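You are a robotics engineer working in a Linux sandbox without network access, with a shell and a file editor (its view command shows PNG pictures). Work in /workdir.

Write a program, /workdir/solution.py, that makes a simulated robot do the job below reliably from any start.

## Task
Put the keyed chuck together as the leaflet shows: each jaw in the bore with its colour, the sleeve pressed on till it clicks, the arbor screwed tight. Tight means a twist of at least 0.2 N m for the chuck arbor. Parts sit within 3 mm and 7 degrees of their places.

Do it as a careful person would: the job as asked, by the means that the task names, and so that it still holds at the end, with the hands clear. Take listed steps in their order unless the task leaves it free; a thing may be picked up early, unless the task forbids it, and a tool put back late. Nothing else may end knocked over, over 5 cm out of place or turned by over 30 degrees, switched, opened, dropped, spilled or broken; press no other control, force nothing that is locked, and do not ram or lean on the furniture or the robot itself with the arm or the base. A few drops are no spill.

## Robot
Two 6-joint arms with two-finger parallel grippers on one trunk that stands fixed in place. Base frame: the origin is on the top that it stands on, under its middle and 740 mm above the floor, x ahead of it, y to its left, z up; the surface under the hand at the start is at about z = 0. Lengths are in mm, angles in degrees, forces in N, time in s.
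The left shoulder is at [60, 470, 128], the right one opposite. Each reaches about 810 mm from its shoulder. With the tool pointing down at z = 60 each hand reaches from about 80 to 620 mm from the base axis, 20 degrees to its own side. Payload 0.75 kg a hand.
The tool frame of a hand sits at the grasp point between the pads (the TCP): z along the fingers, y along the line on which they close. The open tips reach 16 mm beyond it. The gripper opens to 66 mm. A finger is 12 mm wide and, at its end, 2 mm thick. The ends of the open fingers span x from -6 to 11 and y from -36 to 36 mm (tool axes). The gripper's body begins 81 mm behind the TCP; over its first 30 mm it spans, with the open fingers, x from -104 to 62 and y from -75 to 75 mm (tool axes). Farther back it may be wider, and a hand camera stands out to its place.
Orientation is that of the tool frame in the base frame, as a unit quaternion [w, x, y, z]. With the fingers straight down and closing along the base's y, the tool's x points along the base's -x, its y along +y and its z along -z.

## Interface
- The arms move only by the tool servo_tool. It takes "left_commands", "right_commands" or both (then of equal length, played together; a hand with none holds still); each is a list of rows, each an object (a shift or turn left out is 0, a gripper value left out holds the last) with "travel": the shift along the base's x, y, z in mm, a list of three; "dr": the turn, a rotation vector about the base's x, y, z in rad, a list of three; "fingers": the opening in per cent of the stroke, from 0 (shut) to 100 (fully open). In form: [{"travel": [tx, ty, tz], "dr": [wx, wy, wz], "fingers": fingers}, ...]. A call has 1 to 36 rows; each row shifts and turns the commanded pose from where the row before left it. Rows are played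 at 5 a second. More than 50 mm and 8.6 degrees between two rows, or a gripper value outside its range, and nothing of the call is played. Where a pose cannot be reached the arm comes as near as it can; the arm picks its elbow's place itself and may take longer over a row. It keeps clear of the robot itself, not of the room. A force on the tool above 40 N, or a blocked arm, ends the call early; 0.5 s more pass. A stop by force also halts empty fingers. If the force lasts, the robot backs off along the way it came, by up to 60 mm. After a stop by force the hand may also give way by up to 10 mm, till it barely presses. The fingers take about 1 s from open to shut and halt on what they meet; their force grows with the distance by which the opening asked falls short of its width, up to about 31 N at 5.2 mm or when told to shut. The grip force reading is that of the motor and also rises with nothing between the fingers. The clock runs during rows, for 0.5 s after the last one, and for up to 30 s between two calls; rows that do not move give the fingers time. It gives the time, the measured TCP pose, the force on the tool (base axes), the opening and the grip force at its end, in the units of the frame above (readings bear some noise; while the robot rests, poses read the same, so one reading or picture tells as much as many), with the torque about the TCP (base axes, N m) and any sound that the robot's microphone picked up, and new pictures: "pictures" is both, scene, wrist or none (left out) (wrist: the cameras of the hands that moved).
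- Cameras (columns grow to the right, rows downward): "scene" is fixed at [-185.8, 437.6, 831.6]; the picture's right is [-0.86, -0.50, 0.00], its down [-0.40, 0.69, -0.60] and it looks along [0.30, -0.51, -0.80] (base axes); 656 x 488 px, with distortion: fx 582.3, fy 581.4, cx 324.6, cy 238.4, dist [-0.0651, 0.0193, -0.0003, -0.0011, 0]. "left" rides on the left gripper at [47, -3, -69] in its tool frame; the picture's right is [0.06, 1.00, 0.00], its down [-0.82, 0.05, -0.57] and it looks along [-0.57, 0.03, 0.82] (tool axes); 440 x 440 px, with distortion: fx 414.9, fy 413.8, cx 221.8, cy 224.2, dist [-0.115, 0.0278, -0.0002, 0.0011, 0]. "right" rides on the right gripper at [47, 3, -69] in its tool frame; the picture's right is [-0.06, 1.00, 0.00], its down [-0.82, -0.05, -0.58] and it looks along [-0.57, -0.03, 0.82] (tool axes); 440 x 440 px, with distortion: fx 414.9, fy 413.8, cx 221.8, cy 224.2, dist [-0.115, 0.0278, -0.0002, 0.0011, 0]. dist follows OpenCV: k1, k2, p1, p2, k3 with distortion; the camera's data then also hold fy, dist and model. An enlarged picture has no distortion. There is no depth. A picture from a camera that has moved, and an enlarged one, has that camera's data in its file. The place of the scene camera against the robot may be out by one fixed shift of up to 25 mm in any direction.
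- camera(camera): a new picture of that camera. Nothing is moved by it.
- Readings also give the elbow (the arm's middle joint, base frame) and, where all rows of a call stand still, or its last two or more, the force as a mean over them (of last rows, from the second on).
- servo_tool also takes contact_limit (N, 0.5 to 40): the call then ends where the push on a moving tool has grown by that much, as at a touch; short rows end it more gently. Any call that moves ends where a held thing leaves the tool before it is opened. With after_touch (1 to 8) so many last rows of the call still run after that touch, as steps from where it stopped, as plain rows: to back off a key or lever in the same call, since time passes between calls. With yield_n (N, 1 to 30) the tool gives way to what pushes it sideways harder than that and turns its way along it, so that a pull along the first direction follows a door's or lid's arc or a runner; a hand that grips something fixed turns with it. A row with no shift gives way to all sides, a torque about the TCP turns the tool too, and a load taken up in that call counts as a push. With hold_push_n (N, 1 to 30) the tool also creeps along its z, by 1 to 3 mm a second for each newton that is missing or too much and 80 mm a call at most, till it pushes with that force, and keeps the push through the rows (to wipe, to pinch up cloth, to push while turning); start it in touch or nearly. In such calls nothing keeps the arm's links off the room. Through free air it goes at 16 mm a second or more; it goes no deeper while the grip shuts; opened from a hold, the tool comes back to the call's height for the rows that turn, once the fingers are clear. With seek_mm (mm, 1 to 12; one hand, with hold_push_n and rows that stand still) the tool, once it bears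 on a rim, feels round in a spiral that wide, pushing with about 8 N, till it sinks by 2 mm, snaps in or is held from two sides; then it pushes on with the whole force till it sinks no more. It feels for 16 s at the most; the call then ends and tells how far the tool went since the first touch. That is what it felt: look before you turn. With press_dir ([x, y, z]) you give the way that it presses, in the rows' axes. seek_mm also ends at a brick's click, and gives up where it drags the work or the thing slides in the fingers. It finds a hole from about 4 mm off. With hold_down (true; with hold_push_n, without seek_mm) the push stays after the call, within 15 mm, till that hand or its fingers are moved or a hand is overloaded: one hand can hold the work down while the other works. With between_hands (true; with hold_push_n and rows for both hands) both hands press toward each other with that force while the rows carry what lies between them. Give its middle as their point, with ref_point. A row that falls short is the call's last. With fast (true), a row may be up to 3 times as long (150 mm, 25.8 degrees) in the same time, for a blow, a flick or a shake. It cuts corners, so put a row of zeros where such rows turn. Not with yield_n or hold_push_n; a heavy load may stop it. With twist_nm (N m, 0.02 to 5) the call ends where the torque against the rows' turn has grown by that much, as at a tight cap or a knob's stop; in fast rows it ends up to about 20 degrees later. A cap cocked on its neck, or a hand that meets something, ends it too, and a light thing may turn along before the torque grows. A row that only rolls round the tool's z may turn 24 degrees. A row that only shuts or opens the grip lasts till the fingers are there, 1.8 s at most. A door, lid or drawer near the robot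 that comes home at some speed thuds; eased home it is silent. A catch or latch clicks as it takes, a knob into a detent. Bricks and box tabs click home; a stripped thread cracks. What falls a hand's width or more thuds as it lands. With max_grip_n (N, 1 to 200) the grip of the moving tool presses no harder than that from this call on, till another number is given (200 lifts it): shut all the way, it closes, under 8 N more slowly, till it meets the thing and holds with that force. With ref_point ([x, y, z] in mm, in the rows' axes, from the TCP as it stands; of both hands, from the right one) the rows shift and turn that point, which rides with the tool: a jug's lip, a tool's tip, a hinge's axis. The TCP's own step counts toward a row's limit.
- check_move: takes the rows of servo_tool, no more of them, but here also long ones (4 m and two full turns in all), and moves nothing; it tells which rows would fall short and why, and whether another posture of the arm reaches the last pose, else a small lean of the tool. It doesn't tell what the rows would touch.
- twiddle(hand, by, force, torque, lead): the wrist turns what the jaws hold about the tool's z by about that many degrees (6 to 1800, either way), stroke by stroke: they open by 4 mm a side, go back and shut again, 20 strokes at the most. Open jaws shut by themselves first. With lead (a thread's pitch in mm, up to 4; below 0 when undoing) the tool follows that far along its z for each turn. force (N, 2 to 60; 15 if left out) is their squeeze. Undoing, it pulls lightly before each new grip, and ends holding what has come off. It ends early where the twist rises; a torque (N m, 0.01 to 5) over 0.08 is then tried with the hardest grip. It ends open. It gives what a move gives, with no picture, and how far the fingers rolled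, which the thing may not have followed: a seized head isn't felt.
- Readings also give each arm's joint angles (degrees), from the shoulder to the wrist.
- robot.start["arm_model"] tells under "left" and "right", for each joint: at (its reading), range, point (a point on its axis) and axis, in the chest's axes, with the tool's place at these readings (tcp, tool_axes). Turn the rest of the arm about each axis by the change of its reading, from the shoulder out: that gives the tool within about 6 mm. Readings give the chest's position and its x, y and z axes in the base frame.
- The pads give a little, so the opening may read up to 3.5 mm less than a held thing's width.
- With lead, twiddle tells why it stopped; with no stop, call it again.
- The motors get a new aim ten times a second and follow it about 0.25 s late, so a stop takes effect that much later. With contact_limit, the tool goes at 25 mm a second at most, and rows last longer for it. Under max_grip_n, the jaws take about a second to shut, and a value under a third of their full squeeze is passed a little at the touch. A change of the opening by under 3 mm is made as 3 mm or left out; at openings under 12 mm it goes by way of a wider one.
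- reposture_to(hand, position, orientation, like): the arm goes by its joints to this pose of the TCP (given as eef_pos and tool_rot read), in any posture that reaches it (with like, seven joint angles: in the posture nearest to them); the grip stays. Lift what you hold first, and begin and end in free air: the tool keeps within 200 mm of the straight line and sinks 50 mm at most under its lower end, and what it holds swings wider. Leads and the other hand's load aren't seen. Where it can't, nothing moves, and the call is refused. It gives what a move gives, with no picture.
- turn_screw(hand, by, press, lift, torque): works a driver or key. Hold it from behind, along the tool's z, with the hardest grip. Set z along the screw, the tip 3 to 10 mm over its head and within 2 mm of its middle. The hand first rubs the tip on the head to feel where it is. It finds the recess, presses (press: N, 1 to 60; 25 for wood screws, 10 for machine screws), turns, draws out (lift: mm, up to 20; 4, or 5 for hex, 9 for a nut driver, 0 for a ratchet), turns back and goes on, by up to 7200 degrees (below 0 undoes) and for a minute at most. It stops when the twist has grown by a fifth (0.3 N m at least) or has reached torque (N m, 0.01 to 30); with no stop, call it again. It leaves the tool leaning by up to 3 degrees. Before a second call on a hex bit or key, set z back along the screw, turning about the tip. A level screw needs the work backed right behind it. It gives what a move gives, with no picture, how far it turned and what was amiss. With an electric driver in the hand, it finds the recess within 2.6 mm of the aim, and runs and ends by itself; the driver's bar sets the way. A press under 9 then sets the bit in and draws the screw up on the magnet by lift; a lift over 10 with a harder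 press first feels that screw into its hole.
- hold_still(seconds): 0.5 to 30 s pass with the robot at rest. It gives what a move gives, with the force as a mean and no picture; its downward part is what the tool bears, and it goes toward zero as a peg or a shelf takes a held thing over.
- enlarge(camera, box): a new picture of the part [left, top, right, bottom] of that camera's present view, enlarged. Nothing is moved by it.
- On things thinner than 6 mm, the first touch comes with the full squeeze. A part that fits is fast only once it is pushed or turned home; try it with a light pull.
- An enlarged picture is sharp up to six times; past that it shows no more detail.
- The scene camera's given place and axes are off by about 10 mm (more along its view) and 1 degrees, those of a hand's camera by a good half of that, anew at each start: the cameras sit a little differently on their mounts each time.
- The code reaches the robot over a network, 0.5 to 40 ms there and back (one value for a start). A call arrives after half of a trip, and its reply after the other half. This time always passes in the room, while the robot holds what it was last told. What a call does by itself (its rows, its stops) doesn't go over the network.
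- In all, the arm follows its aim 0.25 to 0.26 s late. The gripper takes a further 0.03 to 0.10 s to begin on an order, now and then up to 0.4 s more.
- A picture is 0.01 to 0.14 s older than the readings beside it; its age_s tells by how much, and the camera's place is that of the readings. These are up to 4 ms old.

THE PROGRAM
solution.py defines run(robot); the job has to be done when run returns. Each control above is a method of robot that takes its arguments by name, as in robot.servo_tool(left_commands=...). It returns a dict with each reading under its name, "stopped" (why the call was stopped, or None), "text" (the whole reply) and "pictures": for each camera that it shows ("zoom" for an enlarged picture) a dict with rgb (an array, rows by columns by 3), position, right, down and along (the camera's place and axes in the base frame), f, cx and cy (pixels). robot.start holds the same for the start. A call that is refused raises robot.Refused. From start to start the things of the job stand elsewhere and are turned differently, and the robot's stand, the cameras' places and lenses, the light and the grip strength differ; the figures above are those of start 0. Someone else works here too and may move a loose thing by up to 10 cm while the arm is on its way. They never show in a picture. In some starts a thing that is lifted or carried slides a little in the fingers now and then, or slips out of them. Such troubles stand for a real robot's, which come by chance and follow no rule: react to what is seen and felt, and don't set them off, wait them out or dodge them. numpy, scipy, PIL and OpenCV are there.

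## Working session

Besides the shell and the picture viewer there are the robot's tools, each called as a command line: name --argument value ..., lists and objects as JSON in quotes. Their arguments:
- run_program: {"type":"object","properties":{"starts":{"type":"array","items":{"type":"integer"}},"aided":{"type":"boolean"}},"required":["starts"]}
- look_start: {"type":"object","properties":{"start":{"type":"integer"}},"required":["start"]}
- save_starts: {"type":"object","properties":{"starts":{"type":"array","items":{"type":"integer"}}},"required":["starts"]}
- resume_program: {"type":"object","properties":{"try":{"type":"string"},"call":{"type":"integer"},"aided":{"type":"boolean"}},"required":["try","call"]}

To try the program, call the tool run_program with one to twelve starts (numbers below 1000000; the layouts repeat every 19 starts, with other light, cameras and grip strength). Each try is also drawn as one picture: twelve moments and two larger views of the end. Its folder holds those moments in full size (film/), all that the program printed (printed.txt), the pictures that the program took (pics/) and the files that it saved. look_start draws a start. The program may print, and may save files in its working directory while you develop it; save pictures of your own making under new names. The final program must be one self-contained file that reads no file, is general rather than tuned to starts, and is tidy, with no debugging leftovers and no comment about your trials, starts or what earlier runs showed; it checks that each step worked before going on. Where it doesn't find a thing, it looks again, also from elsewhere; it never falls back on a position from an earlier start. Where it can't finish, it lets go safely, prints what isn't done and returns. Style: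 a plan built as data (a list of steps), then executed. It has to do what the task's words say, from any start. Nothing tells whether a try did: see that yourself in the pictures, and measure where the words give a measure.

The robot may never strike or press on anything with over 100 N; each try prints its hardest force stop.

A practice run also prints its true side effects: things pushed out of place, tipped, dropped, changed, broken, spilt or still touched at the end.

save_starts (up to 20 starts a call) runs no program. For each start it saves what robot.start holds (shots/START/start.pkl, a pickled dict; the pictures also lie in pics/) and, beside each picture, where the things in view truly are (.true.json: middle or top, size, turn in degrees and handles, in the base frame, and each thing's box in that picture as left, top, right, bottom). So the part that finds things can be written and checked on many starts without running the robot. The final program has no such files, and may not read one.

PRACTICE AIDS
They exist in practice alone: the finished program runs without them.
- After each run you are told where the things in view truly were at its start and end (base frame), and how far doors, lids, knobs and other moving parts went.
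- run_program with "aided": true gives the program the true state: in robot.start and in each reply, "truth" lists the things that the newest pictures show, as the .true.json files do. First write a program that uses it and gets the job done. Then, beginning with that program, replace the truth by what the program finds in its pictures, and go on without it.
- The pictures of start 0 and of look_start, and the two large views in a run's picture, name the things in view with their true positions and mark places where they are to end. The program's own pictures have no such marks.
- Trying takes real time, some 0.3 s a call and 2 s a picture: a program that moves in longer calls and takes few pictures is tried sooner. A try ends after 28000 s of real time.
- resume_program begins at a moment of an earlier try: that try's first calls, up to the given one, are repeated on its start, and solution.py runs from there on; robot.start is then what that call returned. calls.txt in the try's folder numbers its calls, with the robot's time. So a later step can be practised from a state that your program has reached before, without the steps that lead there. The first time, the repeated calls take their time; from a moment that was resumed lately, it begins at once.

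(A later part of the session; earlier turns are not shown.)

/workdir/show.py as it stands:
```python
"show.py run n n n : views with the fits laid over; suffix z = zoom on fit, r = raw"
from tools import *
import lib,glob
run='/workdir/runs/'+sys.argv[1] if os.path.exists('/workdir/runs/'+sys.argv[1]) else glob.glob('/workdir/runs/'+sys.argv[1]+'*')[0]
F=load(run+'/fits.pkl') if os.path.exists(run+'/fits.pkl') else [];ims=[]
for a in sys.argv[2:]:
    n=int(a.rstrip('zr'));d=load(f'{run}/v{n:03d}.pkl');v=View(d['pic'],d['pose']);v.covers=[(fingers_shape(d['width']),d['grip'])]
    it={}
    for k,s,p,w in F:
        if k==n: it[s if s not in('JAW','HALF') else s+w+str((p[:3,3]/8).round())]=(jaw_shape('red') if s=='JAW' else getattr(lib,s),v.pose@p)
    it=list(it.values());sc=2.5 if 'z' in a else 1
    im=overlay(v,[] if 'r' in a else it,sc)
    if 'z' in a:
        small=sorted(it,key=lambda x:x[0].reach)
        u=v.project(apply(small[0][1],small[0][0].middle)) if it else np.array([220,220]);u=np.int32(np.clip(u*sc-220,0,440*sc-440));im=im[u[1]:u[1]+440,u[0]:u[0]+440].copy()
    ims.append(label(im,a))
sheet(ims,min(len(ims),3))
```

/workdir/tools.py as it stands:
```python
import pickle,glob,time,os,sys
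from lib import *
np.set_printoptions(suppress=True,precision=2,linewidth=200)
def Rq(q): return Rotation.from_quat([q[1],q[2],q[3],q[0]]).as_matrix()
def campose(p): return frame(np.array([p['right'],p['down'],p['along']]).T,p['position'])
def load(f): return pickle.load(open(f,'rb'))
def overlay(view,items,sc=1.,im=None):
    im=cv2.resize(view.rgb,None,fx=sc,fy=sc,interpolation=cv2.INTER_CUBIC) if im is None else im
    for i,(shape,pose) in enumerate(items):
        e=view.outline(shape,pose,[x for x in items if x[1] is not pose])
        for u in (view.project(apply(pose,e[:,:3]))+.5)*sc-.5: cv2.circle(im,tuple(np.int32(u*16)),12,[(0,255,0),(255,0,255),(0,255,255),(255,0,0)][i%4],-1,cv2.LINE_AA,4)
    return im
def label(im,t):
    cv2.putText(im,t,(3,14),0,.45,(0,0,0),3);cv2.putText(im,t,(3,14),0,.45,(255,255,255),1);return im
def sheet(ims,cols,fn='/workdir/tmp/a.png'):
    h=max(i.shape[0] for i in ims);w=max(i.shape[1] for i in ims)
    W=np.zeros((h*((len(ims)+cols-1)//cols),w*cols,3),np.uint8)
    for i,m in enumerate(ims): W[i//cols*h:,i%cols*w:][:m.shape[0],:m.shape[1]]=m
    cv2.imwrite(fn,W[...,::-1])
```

```bash
cd /workdir && sed -n 132,173p runs/043_start2/out.txt | cut -c1-200; sed -n 135,194p runs/043_start4/out.txt | cut -c1-200; cat an17.py
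```

```text
[148 304s]    MOVE 4.6 left [226.7 206.1  68.3] lean15@146 y-124 w 9 rest None from [226.8 206.    9. ] t0@-47 x-74
[148 304s] pick left blue jaw   cpu71
[151 316s]    fit pick JAW v[53] sh0.87 p0.72 n88 d[-0.4  0.3  0.8] r[-0.2 -0.5  0. ]
[154 321s]    settle [ 1.4 -0.4  1.9] -> [ 0.3 -0.4  1.6] 0.7deg in 2
[155 323s]    settle [-0.2  0.7  0.4] -> [-0.2  0.7  0.4] 0.1deg in 0
[156 324s]    squeezed 8.20 30.80 [226.2 205.9  68.8] lean16@147 y-124 q [  65.   -8.  133.  -15.   44. -147.]
[158 326s]    fit see_hold JAW v[54] sh0.57 p0.29 n83 d[ 0.1 -0.   0.5] r[ 0.2 -0.1 -0. ]
[158 326s] lower left blue jaw cpu71
[160 333s]    fit see_hold JAW v[55] sh0.59 p0.74 n83 d[-0.3  0.1 -0. ] r[ 0.5  0.8 -0.1]
[160 333s]    fit see_body BODY v[55] sh0.73 p0.97 n255 d[-0.4  0.2  0.2] r[0.1 0.1 0. ]
[160 333s]    fit see_body BODY v[55] sh0.73 p0.94 n253 d[-0.3  0.1  0. ] r[0. 0. 0.]
[161 335s]    settle [-1.7  0.3 -1.1] -> [-1.7  0.3 -1.1] 0.3deg in 0
[162 335s]    fit see_hold JAW v[56] sh0.68 p0.67 n82 d[-0.5  0.3  0.2] r[ 0.5  0.9 -0.1]
[162 335s]    fit see_body BODY v[56] sh0.72 p0.93 n258 d[-0.2 -0.   0.3] r[-0.   0.1  0. ]
[162 335s]    fit see_body BODY v[56] sh0.71 p0.93 n259 d[-0.2 -0.1  0.1] r[-0.  0.  0.]
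[163 337s]    settle [0.4 0.6 0. ] -> [0.4 0.6 0. ] 0.1deg in 0
[164 337s]    fit see_hold JAW v[57] sh0.56 p0.85 n83 d[-0.3  0.  -0.1] r[ 0.4  0.7 -0.1]
[164 337s]    fit see_body BODY v[57] sh0.72 p0.93 n268 d[-0.2 -0.1  0.1] r[-0.1  0.  -0. ]
[164 337s]    fit see_body BODY v[57] sh0.71 p0.93 n268 d[-0.2 -0.1  0. ] r[-0.  0. -0.]
[170 347s]    settle [-9.6  8.1 -0.1] -> [ 0.2 -0.7  0. ] 1.7deg in 6
[175 355s]    slide_in False [ -1.2   1.8 -17.2] 1.4deg
[178 359s]    settle [ 1.5 -0.1  2.7] -> [ 0.3 -0.4  1. ] 0.6deg in 2
[179 359s]    fit see_hold JAW v[58] sh0.79 p0.61 n100 d[ 0.6 -0.6  0.1] r[-0.3 -0.1  0. ]
[179 359s]    fit see_body BODY v[58] sh0.71 p0.96 n205 d[-0.1 -0.1  0.2] r[-0.1  0.1  0. ]
[179 359s]    fit see_body BODY v[58] sh0.70 p0.96 n205 d[-0.1 -0.1  0.1] r[-0.1  0.   0. ]
[179 359s]    settle [-0.1  0.4  0.8] -> [-0.1  0.4  0.8] 0.7deg in 0
[185 368s]    slide_in False [  1.3  -2.3 -12. ] 0.3deg
[186 370s]    settle [-0.9 -0.4  0.2] -> [-0.9 -0.4  0.2] 0.1deg in 0
[187 370s]    fit see_hold JAW v[59] sh0.77 p0.57 n98 d[ 1.  -0.9 -0. ] r[-0.8 -0.8  0. ]
[187 370s]    fit see_body BODY v[59] sh0.69 p0.96 n205 d[-0.1  0.1  0.2] r[-0.1  0.1  0. ]
[187 370s]    fit see_body BODY v[59] sh0.69 p0.96 n204 d[-0.1  0.1  0.1] r[-0.1  0.   0. ]
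[187 370s]    settle [-0.6  0.4  0.3] -> [-0.6  0.4  0.3] 0.8deg in 0
[196 384s]    slide_in True [ 0.8 -0.2 -1.2] 0.2deg
[196 384s] let_go left cpu74
[198 387s] seated blue jaw cpu74
[198 387s] inspect blue jaw cpu74
[198 387s] hand_at_chuck cpu74
[201 390s]    fit see_body BODY v[60] sh0.78 p0.95 n467 d[-0.2 -0.3  0.3] r[-0. -0.  0.]
[201 390s]    fit see_body BODY v[60] sh0.78 p0.95 n467 d[-0.1 -0.3  0.1] r[-0.  0.  0.]
[203 394s]    fit see_body BODY v[61] sh0.75 p0.89 n455 d[-0.1 -0.   0.2] r[ 0.  -0.1 -0. ]
[203 394s]    fit see_body BODY v[61] sh0.75 p0.89 n455 d[-0.1 -0.1  0.1] r[ 0. -0. -0.]
[203 394s] TROUBLE the blue jaw is not on the chuck
[146 304s]    MOVE 1.0 left [218.9 184.1  67.9] lean7@159 y-111 w 9 rest None from [220.1 183.6   9. ] t0@-19 x-1
[146 304s] pick left blue jaw   cpu73
[150 318s]    fit pick JAW v[53] sh0.87 p0.69 n89 d[-0.7  0.1  0.7] r[ 0.3  0.3 -0. ]
[151 320s]    settle [0.2 0.4 0.3] -> [0.2 0.4 0.3] 0.3deg in 0
[153 323s]    settle [-1.6  0.3 -0.6] -> [-0.3  0.2 -0.6] 0.3deg in 1
[154 324s]    squeezed 8.10 32.90 [218.3 183.5  69.2] lean7@160 y-110 q [  64.   -1.  124.   -4.   51. -138.]
[156 326s]    fit see_hold JAW v[54] sh0.72 p0.44 n76 d[-0.5  0.   0. ] r[0.1 1.1 0. ]
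[156 326s] lower left blue jaw cpu73
[158 330s]    fit see_hold JAW v[55] sh0.52 p0.76 n77 d[-0.1 -0.1  0.2] r[-0.6  0.6  0. ]
[158 330s]    fit see_body BODY v[55] sh0.65 p0.90 n330 d[ 0.1 -0.2  0.1] r[-0.2 -0.3  0.1]
[158 330s]    fit see_body BODY v[55] sh0.64 p0.90 n334 d[-0.2 -0.1 -0. ] r[-0.  0. -0.]
[159 333s]    settle [0.5 0.3 1.1] -> [0.5 0.3 1.1] 0.3deg in 0
[160 333s]    fit see_hold JAW v[56] sh0.67 p0.62 n61 d[-0.3 -0.4  0. ] r[-0.7  0.6  0.1]
[160 333s]    fit see_body BODY v[56] sh0.71 p0.96 n226 d[ 0.3 -0.5  0.4] r[-0.2 -0.2  0.1]
[160 333s]    fit see_body BODY v[56] sh0.68 p0.96 n227 d[ 0.  -0.3  0.1] r[-0. -0.  0.]
[162 337s]    settle [ 1.4  1.5 -4.5] -> [-0.6  1.  -0.3] 0.3deg in 1
[163 337s]    fit see_hold JAW v[57] sh0.69 p0.70 n62 d[-0.4 -0.3 -0. ] r[-0.9  0.7  0.1]
[163 337s]    fit see_body BODY v[57] sh0.72 p0.96 n235 d[ 0.2 -0.   0.3] r[-0.3 -0.1  0.1]
[163 337s]    fit see_body BODY v[57] sh0.70 p0.96 n235 d[0.1 0.  0.1] r[-0.1 -0.   0. ]
[164 338s]    settle [-0.3  1.5 -0.3] -> [0.1 0.1 0.1] 0.3deg in 1
[169 346s]    slide_in False [ -2.6   0.2 -14.7] 0.9deg
[171 349s]    settle [ 1.1 -0.9  2. ] -> [1.  0.5 0.4] 0.1deg in 1
[172 349s]    fit see_hold JAW v[58] sh0.68 p0.71 n62 d[-0.5 -0.4 -0. ] r[-0.8  0.8  0. ]
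[172 349s]    fit see_body BODY v[58] sh0.76 p0.96 n248 d[ 0.1 -0.1  0.1] r[-0.2 -0.1  0.1]
[172 349s]    fit see_body BODY v[58] sh0.75 p0.96 n248 d[ 0. -0.  0.] r[-0.1 -0.   0. ]
[174 352s]    settle [1.1 0.4 0.4] -> [-0.5  0.  -2. ] 0.2deg in 2
[179 359s]    slide_in False [ -4.4   0.3 -14.9] 0.9deg
[180 361s]    settle [-0.5  1.   0.7] -> [-0.5  1.   0.7] 0.3deg in 0
[181 361s]    fit see_hold JAW v[59] sh0.68 p0.71 n62 d[-0.5 -0.4 -0. ] r[-0.8  0.8  0. ]
[181 361s]    fit see_body BODY v[59] sh0.72 p0.96 n239 d[ 0.  -0.4  0.1] r[-0.2 -0.1  0.1]
[181 361s]    fit see_body BODY v[59] sh0.71 p0.96 n239 d[-0.1 -0.4  0. ] r[-0.1 -0.   0. ]
[181 361s]    settle [0.4 0.7 0.7] -> [0.4 0.7 0.7] 0.4deg in 0
[187 371s]    slide_in False [-1.7  1.3 -8.7] 0.8deg
[189 374s]    settle [ 0.8 -2.1  4.8] -> [-0.   0.3  0.6] 0.4deg in 1
[190 374s]    fit see_hold JAW v[60] sh0.67 p0.82 n62 d[ 0.1  0.  -0.1] r[-0.6  0.6  0. ]
[190 374s]    fit see_body BODY v[60] sh0.72 p0.96 n243 d[ 0.2 -0.2 -0.1] r[-0.1 -0.1  0.1]
[190 374s]    fit see_body BODY v[60] sh0.72 p0.96 n243 d[ 0.2 -0.2 -0.1] r[-0.1 -0.   0. ]
[191 375s]    settle [-1.   0.8  0.6] -> [-0.5 -0.7  0.6] 0.4deg in 1
[199 388s]    slide_in False [ -3.1   2.8 -11.1] 1.0deg
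[201 391s]    settle [-1.6  0.6  0.3] -> [0.7 0.6 0.2] 0.5deg in 1
[202 391s]    fit see_hold JAW v[61] sh0.68 p0.86 n61 d[ 0.4  0.2 -0. ] r[-0.5  0.4  0. ]
[202 391s]    fit see_body BODY v[61] sh0.72 p0.96 n244 d[0.2 0.2 0.2] r[-0.1 -0.1  0.1]
[202 391s]    fit see_body BODY v[61] sh0.71 p0.96 n244 d[0.1 0.2 0.1] r[-0. -0.  0.]
[202 391s]    settle [-0.2 -0.2  0.3] -> [-0.2 -0.2  0.3] 0.3deg in 0
[208 400s]    slide_in False [-0.5  1.2 -7.9] 0.5deg
[210 403s]    settle [ 1.4  0.7 -0.1] -> [-0.8 -0.2  0.2] 0.7deg in 1
[211 403s]    fit see_hold JAW v[62] sh0.74 p0.81 n61 d[ 0.6  0.3 -0.1] r[-0.6  0.5  0. ]
[211 403s]    fit see_body BODY v[62] sh0.71 p0.96 n243 d[ 0.2 -0.1  0. ] r[-0.1 -0.1  0.1]
[211 403s]    fit see_body BODY v[62] sh0.71 p0.96 n243 d[ 0.1 -0.1  0. ] r[-0. -0.  0.]
[212 405s]    settle [-2.4 -0.6  0.2] -> [0.7 0.3 0.5] 0.3deg in 1
[222 421s]    slide_in True [-4.2 -1.7 -0.3] 0.2deg
[222 421s] let_go left cpu77
[224 424s] seated blue jaw cpu77
[224 424s] inspect blue jaw cpu77
[224 424s] hand_at_chuck cpu77
[227 427s]    fit see_body BODY v[63] sh0.79 p0.98 n463 d[-0.1 -0.  -0.4] r[-0.  -0.1  0.3]
[227 427s]    fit see_body BODY v[63] sh0.78 p0.98 n464 d[-0.   0.  -0.1] r[-0.  -0.   0.1]
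[229 432s]    fit see_body BODY v[64] sh0.84 p0.98 n441 d[-0.  -0.1 -0.3] r[-0.1  0.2  0. ]
[229 432s]    fit see_body BODY v[64] sh0.83 p0.98 n441 d[-0.  -0.  -0.1] r[-0.   0.1  0. ]
[229 432s] TROUBLE the blue jaw is not on the chuck
from tools import *
run=glob.glob('runs/'+sys.argv[1]+'*')[0];F=load(run+'/fits.pkl');key=sys.argv[2];sh=sys.argv[3]
shape=jaw_shape('red') if sh=='JAW' else getattr(sys.modules['lib'],sh)
for n in map(int,sys.argv[4:]):
    d=load(f'{run}/v{n:03d}.pkl');T=[t for t in d['truth'] if key in t['name']];B=[t for t in d['truth'] if 'body' in t['name']]
    f={s:d['pose']@p for k,s,p,w in F if k==n}
    print(n,'est',apply(f[sh],shape.middle) if sh in f else None,'tilt',sh in f and round(angle(f[sh][:3,2],Z),1),sh in f and round(heading(f[sh][:3,2])),'body',f['BODY'][:3,3] if 'BODY' in f else None,'| true',[(t['centre'],t['tilt'],t['foot_top_z']) for t in T],[t['centre'] for t in B])
```

```bash
cd /workdir && python show.py 043_start2 54 55 56 57 58 59; cp tmp/a.png tmp/b.png; python show.py 043_start4 54 55 56 57 59 62; python an17.py 043_start2 blue JAW 53 54 55 56 57 58 59; python an17.py 043_start4 blue JAW 53 54 55 56 57 58 59 60 61 62
```

```text
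53 est [226.45 206.3   36.79] tilt 0.5 161 body None | true [([217.0, 207.0, 36.0], 0, [9.0, 63.0])] [[194.0, 22.0, 50.0]]
54 est [227.65 206.65  73.21] tilt 0.6 171 body None | true [([218.0, 208.0, 72.0], 0, [45.0, 99.0])] [[194.0, 22.0, 50.0]]
55 est [186.79  46.87 120.51] tilt 12.3 123 body [204.11  21.23   0.02] | true [([177.0, 48.0, 120.0], 14, [93.0, 148.0])] [[194.0, 22.0, 50.0]]
56 est [189.54  45.53 103.75] tilt 13.8 124 body [204.26  20.97   0.15] | true [([180.0, 46.0, 103.0], 15, [76.0, 131.0])] [[194.0, 22.0, 50.0]]
57 est [192.02  37.87  91.59] tilt 13.7 125 body [204.27  20.92   0.05] | true [([182.0, 39.0, 92.0], 15, [64.0, 119.0])] [[194.0, 22.0, 50.0]]
58 est [192.33  38.62  90.93] tilt 13.9 124 body [204.45  20.94   0.07] | true [([175.0, 46.0, 94.0], 5, [67.0, 122.0])] [[194.0, 22.0, 50.0]]
59 est [193.55  39.53  91.6 ] tilt 14.4 125 body [204.41  21.16   0.07] | true [([175.0, 47.0, 95.0], 6, [68.0, 123.0])] [[194.0, 22.0, 50.0]]
53 est [219.37 183.7   36.72] tilt 0.4 -39 body None | true [([222.0, 182.0, 36.0], 0, [9.0, 63.0])] [[238.0, -10.0, 50.0]]
54 est [218.62 183.91  71.04] tilt 1.6 -13 body None | true [([221.0, 182.0, 70.0], 0, [43.0, 97.0])] [[238.0, -10.0, 50.0]]
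55 est [260.43  11.21 121.76] tilt 13.0 37 body [236.27  -7.88  -0.01] | true [([262.0, 9.0, 121.0], 12, [93.0, 148.0])] [[238.0, -10.0, 50.0]]
56 est [259.02   9.55 101.4 ] tilt 14.3 38 body [236.57  -8.18   0.18] | true [([265.0, 11.0, 106.0], 2, [79.0, 133.0])] [[238.0, -10.0, 50.0]]
57 est [253.79   4.53  92.44] tilt 13.4 39 body [236.51  -7.61   0.09] | true [([260.0, 5.0, 98.0], 3, [70.0, 125.0])] [[238.0, -10.0, 50.0]]
58 est [252.32   5.4   91.5 ] tilt 13.6 37 body [236.4   -7.62   0.03] | true [([258.0, 6.0, 97.0], 3, [70.0, 124.0])] [[238.0, -10.0, 50.0]]
59 est [253.63   4.63  91.17] tilt 13.7 39 body [236.24  -7.93   0.04] | true [([260.0, 6.0, 97.0], 3, [70.0, 124.0])] [[238.0, -10.0, 50.0]]
60 est [253.77   5.82  90.87] tilt 13.2 39 body [236.44  -7.67  -0.1 ] | true [([261.0, 8.0, 98.0], 10, [70.0, 125.0])] [[238.0, -10.0, 50.0]]
61 est [253.1    5.66  91.79] tilt 13.4 37 body [236.42  -7.21   0.07] | true [([261.0, 7.0, 98.0], 11, [71.0, 126.0])] [[238.0, -10.0, 50.0]]
62 est [254.22   6.41  91.86] tilt 12.9 39 body [236.42  -7.54   0.01] | true [([263.0, 9.0, 99.0], 15, [72.0, 127.0])] [[238.0, -10.0, 50.0]]
```

View /workdir/tmp/b.png

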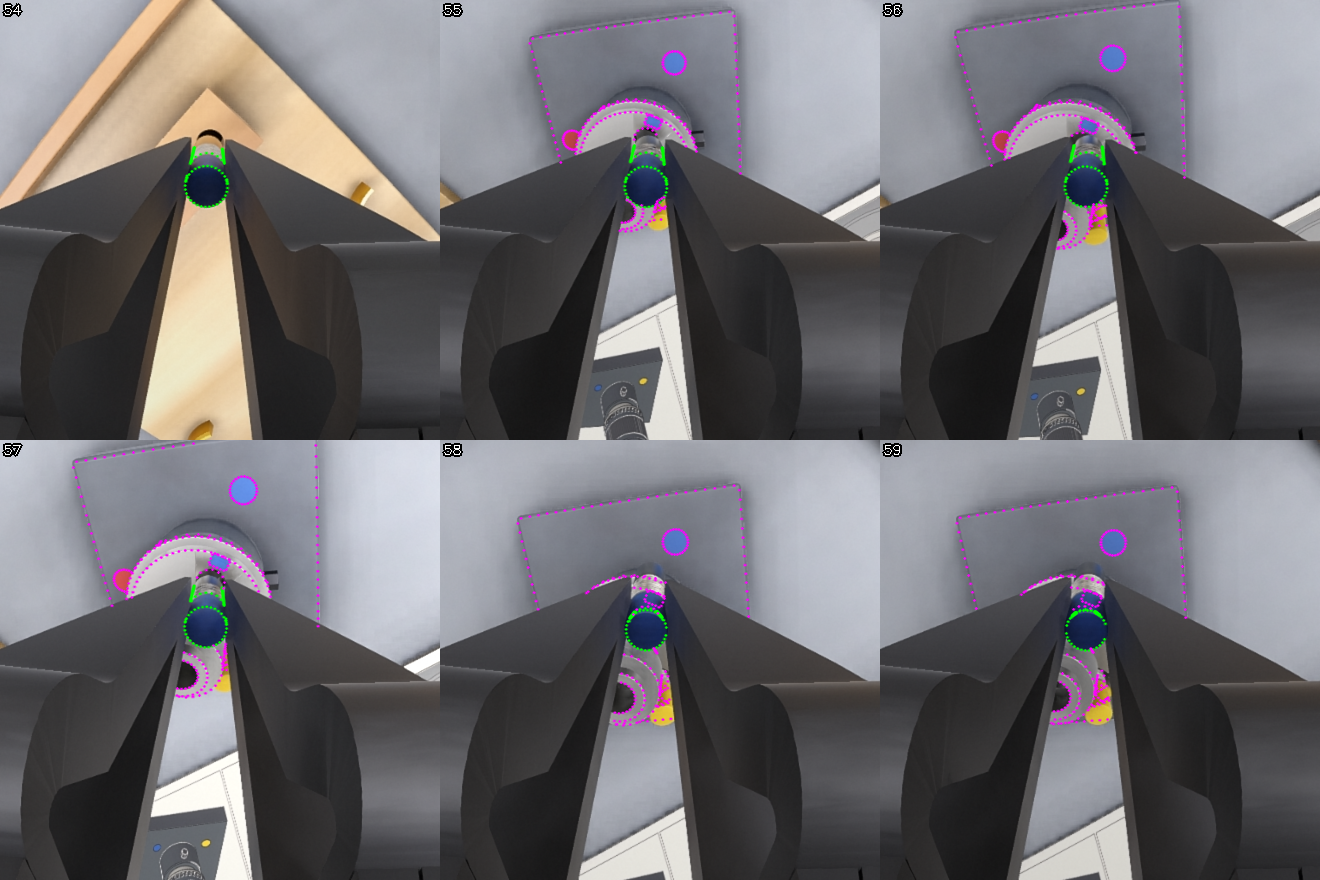

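View /workdir/tmp/a.png

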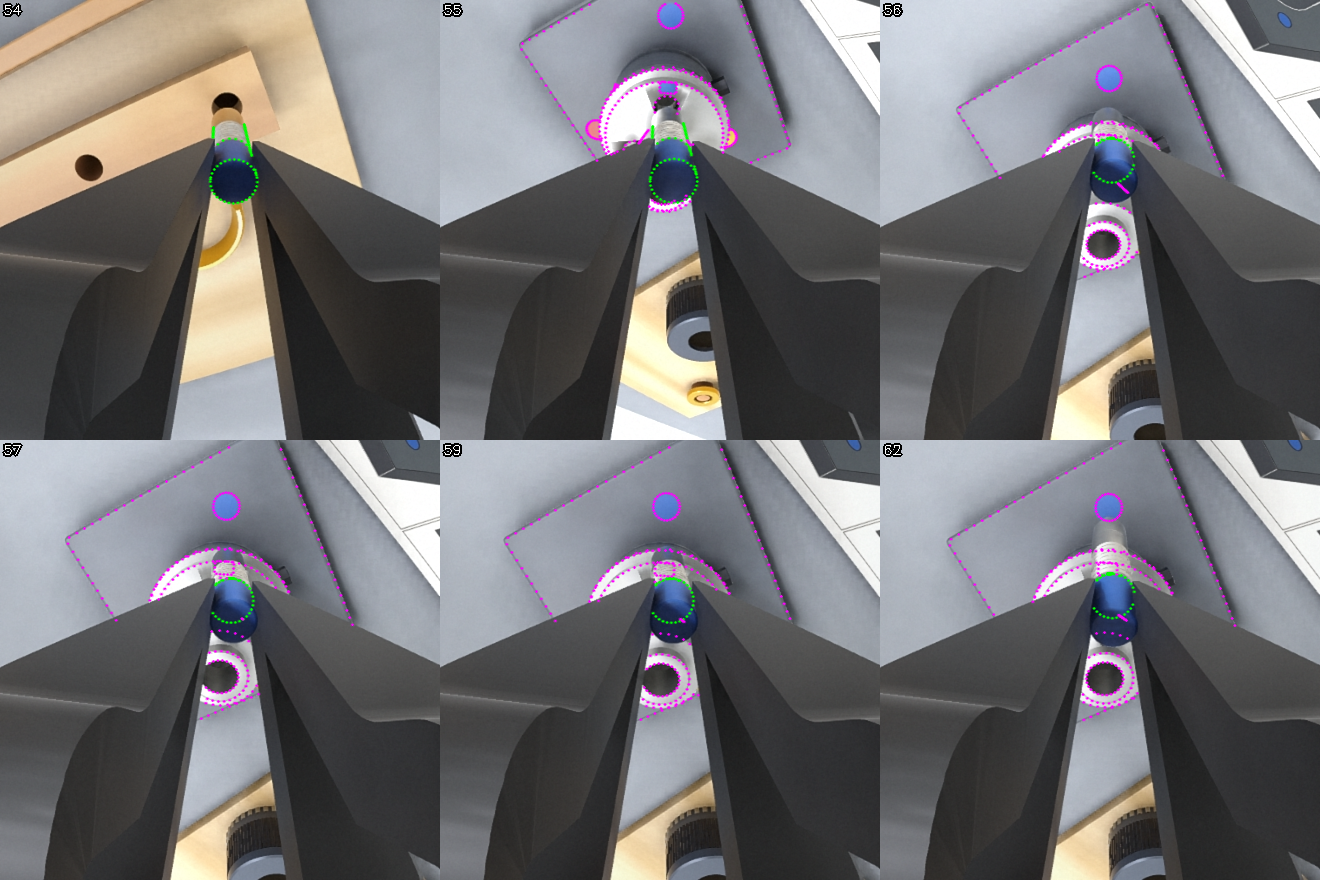

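```bash
cd /workdir && ./s 043_start3 | sed -n 1,62p; ./s 043_start5 | sed -n 12,32p; ./s 043_start0 | sed -n 12,70p
```

```text
== runs/043_start3
1:[0 0s] STEP survey of the table real0
44:[45 100s] STEP search for the parts real51
57:[71 159s] STEP red jaw real158
62:[76 183s]    MOVE 6.2 left [172.3 283.3  66.8] lean45@-70 y20 w 9 rest None from [170.5 288.3   9. ] t0@107 x-0
82:[102 227s]    slide_in True [ 0.4 -0.3 -1. ] 0.2deg
91:[109 240s]    ASTRAY red jaw 1.06 1.49 [-0.3  5.7 29.7] t15@93 x90 true [ 0.8 13.  56. ] y-127 t15
92:[109 240s] STEP yellow jaw real203
97:[113 246s]    MOVE 2.0 left [156.3 230.6  67. ] lean15@-77 y13 w 9 rest None from [155.2 235.5   9. ] t0@98 x-107
117:[136 285s]    slide_in True [ 2.1 -1.   5.4] 0.6deg
126:[143 300s]    ASTRAY yellow jaw 1.43 2.91 [-4.2 -5.2 29.4] t15@-161 x-150 true [-10.7  -5.9  56. ] y-170 t15
127:[143 300s] STEP blue jaw real233
132:[147 307s]    MOVE 4.4 left [142.6 178.3  67. ] lean15@-47 y43 w 9 rest None from [139.2 181.9   9. ] t0@116 x-107
152:[177 353s]    slide_in True [-0.  -0.2 -0.3] 0.2deg
161:[184 364s]    ASTRAY blue jaw 1.53 2.99 [ 3.9 -2.7 30.8] t16@-29 x-30 true [11.2 -6.6 56. ] y-129 t17
162:[184 364s] STEP first nut half real265
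165:[184 364s]    nut yaw 30.00
169:[188 371s]    MOVE 6.3 left [ 94.  200.3  27.8] lean30@-31 y59 w 49 rest None from [ 87.9 203.9   8.8] t0@39 x-31
189:[215 417s]    slide_in True [0.7 0.5 2.1] 0.2deg
198:[222 430s]    ASTRAY first nut half 0.92 0.73 [ 0.1  0.6 61.5] t0@164 x-151 true [258.7 -23.8  14. ] y-141 t0 [-10.7  -5.9  67. ] y-150 t0
199:[222 430s] STEP second nut half real301
205:[226 441s]    MOVE 20.9 left [ 34.8 269.3  27.3] lean38@-26 y64 w 49 rest [279.2 353.7   0. ] t0@93 x30 from [ 26.9 273.1   9. ] t0@25 x-26
215:[241 474s]    slide_in True [ 0.3 -0.3  0.1] 0.2deg
220:[248 484s]    MOVE 7.2 left [276.3 352.1  18.9] lean30@-150 y-60 w 49 rest None from [278.1 353.2   0. ] t0@113 x30
240:[267 521s]    slide_in True [-0.1  0.2 -2.8] 0.1deg
249:[274 533s]    ASTRAY second nut half 1.70 6.04 [ 0.3  0.5 61.6] t0@116 x36 true [11.6  7.7 67. ] y35 t0 [-10.7  -5.9  67. ] y-150 t0
250:[274 533s] STEP closing of the nut real367
259:[278 543s]    ASTRAY first nut half 0.71 0.79 [-0.1  0.7 62.1] t1@-86 x-150 true [11.6  7.7 67. ] y35 t0 [-10.7  -5.9  67. ] y-150 t0
260:[278 543s]    ASTRAY second nut half 2.18 9.82 [ 0.3 -0.  61.3] t1@104 x40 true [11.6  7.7 67. ] y35 t0 [-10.7  -5.9  67. ] y-150 t0
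261:[278 543s]    orbit left [130.7  27.2  78.8] lean30@55 y145 .. [132.9  24.3  78.8] lean30@20 y110
273:[292 574s]    ASTRAY first nut half 1.22 0.58 [ 0.9 -0.7 61.8] t0@122 x-180 true [12.5 -1.7 67. ] y-1 t0 [-11.6  -1.   67. ] y-180 t0
274:[292 574s]    ASTRAY second nut half 0.98 0.63 [-0.6 -0.9 61.8] t0@-108 x1 true [12.5 -1.7 67. ] y-1 t0 [-11.6  -1.   67. ] y-180 t0
275:[292 574s] STEP sleeve real397
280:[297 588s]    MOVE 2.1 right [  70.1 -165.9   42. ] lean37@-2 y88 w 55 rest None from [  64.7 -165.7    8.9] t0@-119 x8
300:[336 646s]    slide_in True [-2.4 -0.2  3.1] 0.4deg
309:[342 657s]    ASTRAY sleeve 8.69 7.25 [-3.1 -2.4 65.5] t7@40 x-1 true [-0.4 -0.9 85. ] y29 t7
310:[342 657s] STEP click of the sleeve real454
319:[359 682s]    pressed False
326:[364 692s]    ASTRAY sleeve 8.22 5.04 [-3.8 -3.1 64.4] t5@42 x-1 true [-2.2 -2.3 84. ] y28 t5
333:[385 723s]   !! stopped in row 4 (right hand): the force on the tool passed its limit at 40 N (the readings are from after the stop); the commanded pose is now the measured one
334:[387 725s]    pressed False
341:[392 734s]    ASTRAY sleeve 8.49 4.63 [-3.7 -3.  64.7] t5@57 x0 true [-1.8 -1.4 83. ] y26 t5
348:[410 760s]    pressed False
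355:[415 769s]    ASTRAY sleeve 7.65 1.89 [-3.7 -3.1 63.2] t2@62 x-1 true [-2.2 -2.3 82. ] y24 t2
356:[415 769s] TROUBLE the sleeve does not go home
358:[417 771s] STEP sleeve real526
368:[421 780s]    ASTRAY sleeve 7.57 1.94 [-3.6 -3.1 63.2] t2@60 x-1 true [-2.2 -2.3 82. ] y24 t2
369:[421 780s] STEP click of the sleeve real531
378:[440 808s]    pressed False
385:[445 816s]    ASTRAY sleeve 7.33 0.36 [-3.6 -3.  62.5] t0@89 x-1 true [-2.7 -3.2 81. ] y21 t0
392:[462 841s]    pressed False
399:[467 850s]    ASTRAY sleeve 7.28 0.24 [-4.  -2.6 62.3] t0@-40 x-1 true [-2.7 -3.2 81. ] y18 t0
406:[484 875s]    pressed False
413:[489 883s]    ASTRAY sleeve 5.16 6.22 [-0.4  0.2 61.5] t6@-143 x0 true [-0.4 -0.9 80. ] y18 t7
414:[489 883s] TROUBLE the sleeve does not go home
416:[491 886s] STEP sleeve real604
426:[495 893s]    ASTRAY sleeve 5.11 6.78 [ 0.2  0.2 61.6] t7@-144 x-0 true [-0.4 -0.9 80. ] y18 t7
427:[495 893s] STEP click of the sleeve real609
436:[513 919s]    pressed False
443:[518 927s]    ASTRAY sleeve 4.88 6.97 [ 0.1  0.4 61.4] t7@-141 x-1 true [-0.4 -0.9 80. ] y17 t7
450:[536 953s]    pressed False
457:[541 961s]    ASTRAY sleeve 5.03 7.41 [-0.2  0.3 61.3] t7@-138 x-1 true [-1.8 -1.4 80. ] y15 t8
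128:[139 299s] STEP blue jaw real255
133:[143 306s]    MOVE 5.5 left [179.4 189.1  66.8] lean45@91 y-179 w 9 rest None from [179.5 183.8   9. ] t0@-41 x-79
153:[168 352s]    slide_in True [ 1.1 -0.4 -2.9] 0.2deg
162:[175 363s]    ASTRAY blue jaw 1.21 0.86 [ 5.5 -2.7 29.8] t14@-29 x-30 true [11.  -6.2 56. ] y-37 t15
163:[175 363s] STEP first nut half real288
166:[175 363s]    nut yaw 0.00
170:[179 370s]    MOVE 4.0 left [167.2 127.6  23.8] lean12@2 y160 w 49 rest None from [163.1 127.5   4.2] t21@-80 x66
190:[197 404s]    slide_in True [-0.7 -0.3  2.5] 0.4deg
199:[204 416s]    ASTRAY first nut half 0.87 0.34 [-0.7  0.2 61.6] t0@72 x180 true [  44.6 -190.    14. ] y45 t0 [-13.3  -0.5  67. ] y-180 t0
200:[204 416s] STEP second nut half real319
206:[208 426s]    MOVE 4.1 left [101.8 223.9  28.3] lean22@57 y147 w 49 rest None from [101.7 223.6   8.9] t0@-97 x-123
226:[227 457s]    slide_in True [ 0.9  1.4 -0.9] 0.3deg
235:[234 467s]    ASTRAY second nut half 2.03 0.81 [ 1.7  1.2 61.5] t0@-148 x-1 true [14.3  0.3 67. ] y-1 t0 [-13.3  -0.5  67. ] y-180 t0
236:[234 467s] STEP closing of the nut real351
245:[238 474s]    ASTRAY first nut half 1.23 0.60 [-0.7 -0.2 60.9] t0@8 x-180 true [14.3  0.3 67. ] y-1 t0 [-13.3  -0.5  67. ] y-180 t0
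246:[238 474s]    ASTRAY second nut half 2.67 0.82 [ 2.3  1.2 61. ] t1@173 x-1 true [14.3  0.3 67. ] y-1 t0 [-13.3  -0.5  67. ] y-180 t0
247:[238 474s]    orbit left [177.   41.1  79.3] lean25@81 y171 .. [177.   41.1  79.3] lean25@81 y171
259:[251 503s] TROUBLE the second nut half is not on the chuck
261:[253 506s] STEP second nut half real375
274:[286 580s] TROUBLE the second nut half was not found
276:[288 597s] STEP second nut half real463
127:[146 325s] STEP blue jaw real259
132:[150 332s]    MOVE 7.0 left [199.9 168.   64.4] lean37@-54 y36 w 9 rest None from [195.1 174.5   9. ] t0@135 x-4
152:[176 381s]    slide_in True [-0.8 -1.4 -1.6] 0.3deg
161:[183 393s]    ASTRAY blue jaw 1.65 0.62 [ 5.3 -4.3 29.9] t14@-27 x-30 true [10.7 -5.8 56. ] y-84 t15
162:[183 393s] STEP first nut half real295
165:[183 393s]    nut yaw 30.00
169:[187 402s]    MOVE 9.8 left [233.1 324.8  27.8] lean22@13 y-143 w 49 rest None from [230.4 317.4  10. ] t24@72 x132
189:[209 446s]    slide_in True [ 1.  -1.   0.3] 0.4deg
198:[216 460s]    ASTRAY first nut half 1.25 11.77 [ 0.8 -1.3 61.3] t0@171 x42 true [166.6 -22.3  14. ] y-115 t0 [12.9  5.1 67. ] y25 t0
199:[216 460s] STEP second nut half real337
205:[220 468s]    MOVE 3.4 left [ 47.7 167.4  25.3] lean30@13 y103 w 49 rest None from [ 39.4 165.5   8.9] t0@12 x13
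225:[240 502s]    slide_in True [-0.7  0.6  0.5] 0.2deg
234:[247 515s]    ASTRAY second nut half 1.32 0.77 [-0.5  0.5 61. ] t1@124 x-150 true [-11.3  -6.4  67. ] y-150 t0 [14.8  7.5 67. ] y32 t0
235:[247 515s] STEP closing of the nut real369
244:[251 524s]    ASTRAY first nut half 5.37 1.54 [ 4.4  2.3 60.1] t1@-35 x31 true [-11.3  -6.4  67. ] y-150 t0 [14.8  7.5 67. ] y32 t0
245:[251 524s]    ASTRAY second nut half 1.63 1.01 [-1.2  0.4 60.7] t1@39 x-150 true [-11.3  -6.4  67. ] y-150 t0 [14.8  7.5 67. ] y32 t0
246:[251 524s]    orbit left [141.   27.7  78.8] lean30@59 y149 .. [143.3  25.3  78.8] lean30@28 y118
258:[264 556s]    ASTRAY first nut half 1.16 0.46 [-0.8  0.8 61.6] t0@-52 x-0 true [-11.6   1.4  67. ] y-180 t0 [12.   0.8 67. ] y0 t0
259:[264 556s]    ASTRAY second nut half 1.24 0.61 [ 0.6  0.8 61.2] t0@55 x-180 true [-11.6   1.4  67. ] y-180 t0 [12.   0.8 67. ] y0 t0
260:[264 556s] STEP sleeve real393
265:[269 570s]    MOVE 2.0 right [  55.2 -127.    42. ] lean37@-25 y65 w 55 rest None from [  50.3 -124.7    8.8] t0@105 x-5
285:[292 607s]    slide_in True [0.2 0.3 0.5] 0.2deg
294:[298 619s]    ASTRAY sleeve 2.44 0.11 [-0.5 -0.4 59.2] t0@-91 x-1 true [ 0.  0. 78.] y175 t0
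295:[298 619s] STEP click of the sleeve real425
304:[311 640s]   !!  heard: snap
305:[313 642s]    pressed True
312:[318 650s]    ASTRAY sleeve 1.09 0.20 [-0.5 -0.1 57.7] t0@-179 x-1 true [ 0.  0. 76.] y175 t0
313:[318 650s] STEP back ring real442
318:[322 658s]    MOVE 4.9 right [  95.2 -223.8   33.7] lean30@1 y91 w 32 rest None from [  89.8 -223.9   17. ] t0@-15 x-89
338:[347 696s]    slide_in True [-0.3  0.5 -0.9] 0.1deg
347:[354 708s]    ASTRAY back ring 0.30 0.72 [ 0.1  0.3 95.9] t1@-115 x-0 true [ 0.6  0.8 99. ] y151 t0
348:[354 708s] STEP arbor real474
353:[358 716s]    MOVE 6.7 right [ 188.  -285.3   27.4] lean42@-62 y-162 w 26 rest None from [ 179.3 -258.6   26.2] t109@-76 x-82
373:[377 753s]    slide_in True [-0.2  0.2  0.3] 0.2deg
382:[384 764s]    ASTRAY arbor 6.79 0.32 [ 0.6  0.  93.6] t0@172 x0 true [  0.   0. 127.] y-165 t0
383:[384 764s] STEP tightening of the arbor real505
392:[388 772s]    ASTRAY arbor 6.53 0.14 [ 0.1  0.1 93.3] t0@-56 x0 true [  0.   0. 127.] y-165 t0
394:[388 772s]    orbit left [138.2  26.7 124.2] lean35@73 y163 .. [141.3  19.4 124.2] lean35@-27 y63
449:[491 1081s]   !! stopped in row 5 (left hand): the torque grew by the amount asked; the commanded pose is now the measured one
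453:[497 1088s]   !! stopped in row 3 (left hand): the torque grew by the amount asked; the commanded pose is now the measured one
454:[500 1092s]    screwed True
461:[505 1102s]    ASTRAY arbor 0.84 0.19 [-0.6  0.3 86.2] t0@-74 x-0 true [  0.   0. 120.] y161 t0
462:[507 1108s] end real 723.76 cpu 131.93
```

```bash
cd /workdir && sed -n 280,309p runs/043_start3/out.txt | cut -c1-200; sed -n 247,259p runs/043_start5/out.txt | cut -c1-200; python - <<'E'
from tools import *
import glob
for r in ('043_start3',):
    last=None
    for f in sorted(glob.glob(f'runs/{r}/v*.pkl')):
        d=load(f);t=[t for t in d['truth'] if 'leaflet' in t['name']]
        if t and (t[0]['centre'],t[0]['yaw'])!=last: last=(t[0]['centre'],t[0]['yaw']);print(f,d['call'],last)
E
```

```text
[297 588s]    MOVE 2.1 right [  70.1 -165.9   42. ] lean37@-2 y88 w 55 rest None from [  64.7 -165.7    8.9] t0@-119 x8
[297 588s] pick right sleeve   cpu108
[300 592s]    fit pick SLEEVE v[90] sh0.78 p0.88 n213 d[ 0.4  0.1 -0.1] r[-0.   0.4  0. ]
[302 596s]    settle [ 1.3 -1.5 -0.3] -> [-0.1 -0.1  0.3] 0.3deg in 1
[303 598s]    settle [ 0.2  0.3 -0. ] -> [ 0.2  0.3 -0. ] 0.3deg in 0
[304 599s]    squeezed 54.40 32.40 [  70.4 -166.1   42. ] lean38@-2 y88 q [ 68.  12. 124.  35.  64.  46.]
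[306 601s]    fit see_hold SLEEVE v[91] sh0.04 p0.98 n161 d[ 0.  0. -0.] r[ 0.   1.5 -0. ]
[306 601s] lower right sleeve cpu109
[308 606s]    fit see_hold SLEEVE v[92] sh0.16 p0.92 n169 d[ 0.2 -0.1  0.1] r[1.1 1.2 0.1]
[308 606s]    fit see_body BODY v[92] sh0.62 p0.05 n231 d[ 0.2 -0.1 -0.2] r[ 0.  -0.  -0.1]
[308 606s]    fit see_body BODY v[92] sh0.62 p0.05 n255 d[ 0.1 -0.1 -0. ] r[ 0.  0. -0.]
[309 609s]    settle [-0.7  1.2  1.7] -> [-0.7  1.2  1.7] 0.3deg in 0
[310 609s]    fit see_hold SLEEVE v[93] sh0.14 p0.95 n168 d[ 0.1 -0.3  0.1] r[1.3 2.1 0.1]
[310 609s]    fit see_body BODY v[93] sh0.66 p0.04 n131 d[-0.3 -0.2 -0.6] r[ 0.1  0.3 -0.1]
[310 609s]    fit see_body BODY v[93] sh0.62 p0.04 n138 d[-0.1 -0.1 -0.2] r[0.1 0.1 0. ]
[320 625s]    settle [ 3.1 -2.  -7.4] -> [ 1.5 -0.3 -2. ] 2.9deg in 9
[321 625s]    fit see_hold SLEEVE v[94] sh0.31 p0.90 n214 d[ 0.1 -0.   0.2] r[-0.2 -0.1 -0. ]
[321 625s]    fit see_body BODY v[94] sh0.71 p0.82 n158 d[-0.2 -0.1 -0.2] r[ 0.   0.2 -0. ]
[321 625s]    fit see_body BODY v[94] sh0.70 p0.84 n159 d[-0.1 -0.1 -0.1] r[ 0.   0.1 -0. ]
[330 637s]    settle [ 1.5 -0.3 -2.1] -> [-1.9  0.5  0.6] 0.5deg in 9
[336 646s]    slide_in True [-2.4 -0.2  3.1] 0.4deg
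[336 646s] let_go right cpu113
[338 649s] seated sleeve cpu113
[338 649s] inspect sleeve cpu113
[338 649s] hand_at_chuck cpu113
[340 652s]    fit see_body BODY v[95] sh0.76 p0.98 n261 d[ 0.3  0.2 -0.7] r[-0.2 -0.2 -0. ]
[340 652s]    fit see_body BODY v[95] sh0.74 p0.98 n274 d[ 0.2  0.1 -0.1] r[-0.  -0.1  0. ]
[342 657s]    fit see_body BODY v[96] sh0.70 p0.98 n275 d[-0.3  0.1 -0.5] r[ 0.1 -0.2 -0.2]
[342 657s]    fit see_body BODY v[96] sh0.69 p0.98 n276 d[-0.1  0.1 -0.1] r[ 0. -0. -0.]
[342 657s]    ASTRAY sleeve 8.69 7.25 [-3.1 -2.4 65.5] t7@40 x-1 true [-0.4 -0.9 85. ] y29 t7
[238 474s]    orbit left [177.   41.1  79.3] lean25@81 y171 .. [177.   41.1  79.3] lean25@81 y171
[238 474s] come_to left   cpu99
[241 482s]    fit see_body BODY v[80] sh0.79 p0.99 n268 d[-0.2 -0.1  1.1] r[-0. -0. -0.]
[241 482s]    fit see_body BODY v[80] sh0.77 p0.99 n262 d[-0.  -0.   0.2] r[ 0.  -0.1  0. ]
[244 487s]    settle [-1.8 -2.2  0.3] -> [ 0.3 -0.3 -0.9] 0.5deg in 2
[245 493s]    squeezed 45.10 8.80 [176.   41.   80.9] lean26@81 y171 q [ 70.   9. 112.  21.  36. 133.]
[247 496s] inspect first nut half second nut half cpu100
[247 496s] hand_at_chuck cpu100
[249 498s]    fit see_body BODY v[81] sh0.82 p0.94 n396 d[ 0.2  0.1 -0.2] r[ 0.  0. -0.]
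[249 498s]    fit see_body BODY v[81] sh0.82 p0.92 n383 d[ 0.3  0.1 -0. ] r[ 0. -0. -0.]
[251 503s]    fit see_body BODY v[82] sh0.82 p0.98 n364 d[-0.5  0.1 -0.5] r[ 0.2 -0.1 -0.1]
[251 503s]    fit see_body BODY v[82] sh0.81 p0.98 n369 d[-0.3 -0.  -0.2] r[ 0.1 -0.  -0. ]
[251 503s] TROUBLE the second nut half is not on the chuck
runs/043_start3/v001.pkl 4 ([367.0, 51.0, 133.0], -95.0)
runs/043_start3/v073.pkl 237 ([368.0, 51.0, 133.0], -95.0)
runs/043_start3/v076.pkl 251 ([355.0, 35.0, 133.0], -91.0)
runs/043_start3/v095.pkl 340 ([376.0, 31.0, 133.0], -87.0)
```

```bash
cd /workdir && python show.py 043_start3 90 91 92 93 94 95; cp tmp/a.png tmp/b.png;  python show.py 043_start5 78 79 81 82 81r 82r; python an17.py 043_start3 'knurled sleeve' SLEEVE 90 91 92 93 94
```

```text
90 est [  65.03 -165.61   28.3 ] tilt 0.4 3 body None | true [([69.0, -167.0, 28.0], 0, [9.0, 48.0])] [[129.0, 21.0, 50.0]]
91 est [  64.25 -166.51   49.98] tilt 1.9 1 body None | true [([69.0, -168.0, 33.0], 1, [13.0, 52.0])] [[129.0, 21.0, 50.0]]
92 est [151.08  22.69 163.  ] tilt 11.1 157 body [127.32  22.12  -0.05] | true [([152.0, 23.0, 152.0], 1, [133.0, 172.0])] [[129.0, 21.0, 50.0]]
93 est [128.79  20.25 118.58] tilt 10.3 154 body [127.03  22.11  -0.35] | true [([130.0, 20.0, 107.0], 1, [87.0, 127.0])] [[129.0, 21.0, 50.0]]
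94 est [124.26  23.14  97.29] tilt 2.9 157 body [127.1   22.03  -0.34] | true [([129.0, 21.0, 86.0], 11, [61.0, 112.0])] [[129.0, 21.0, 50.0]]
```

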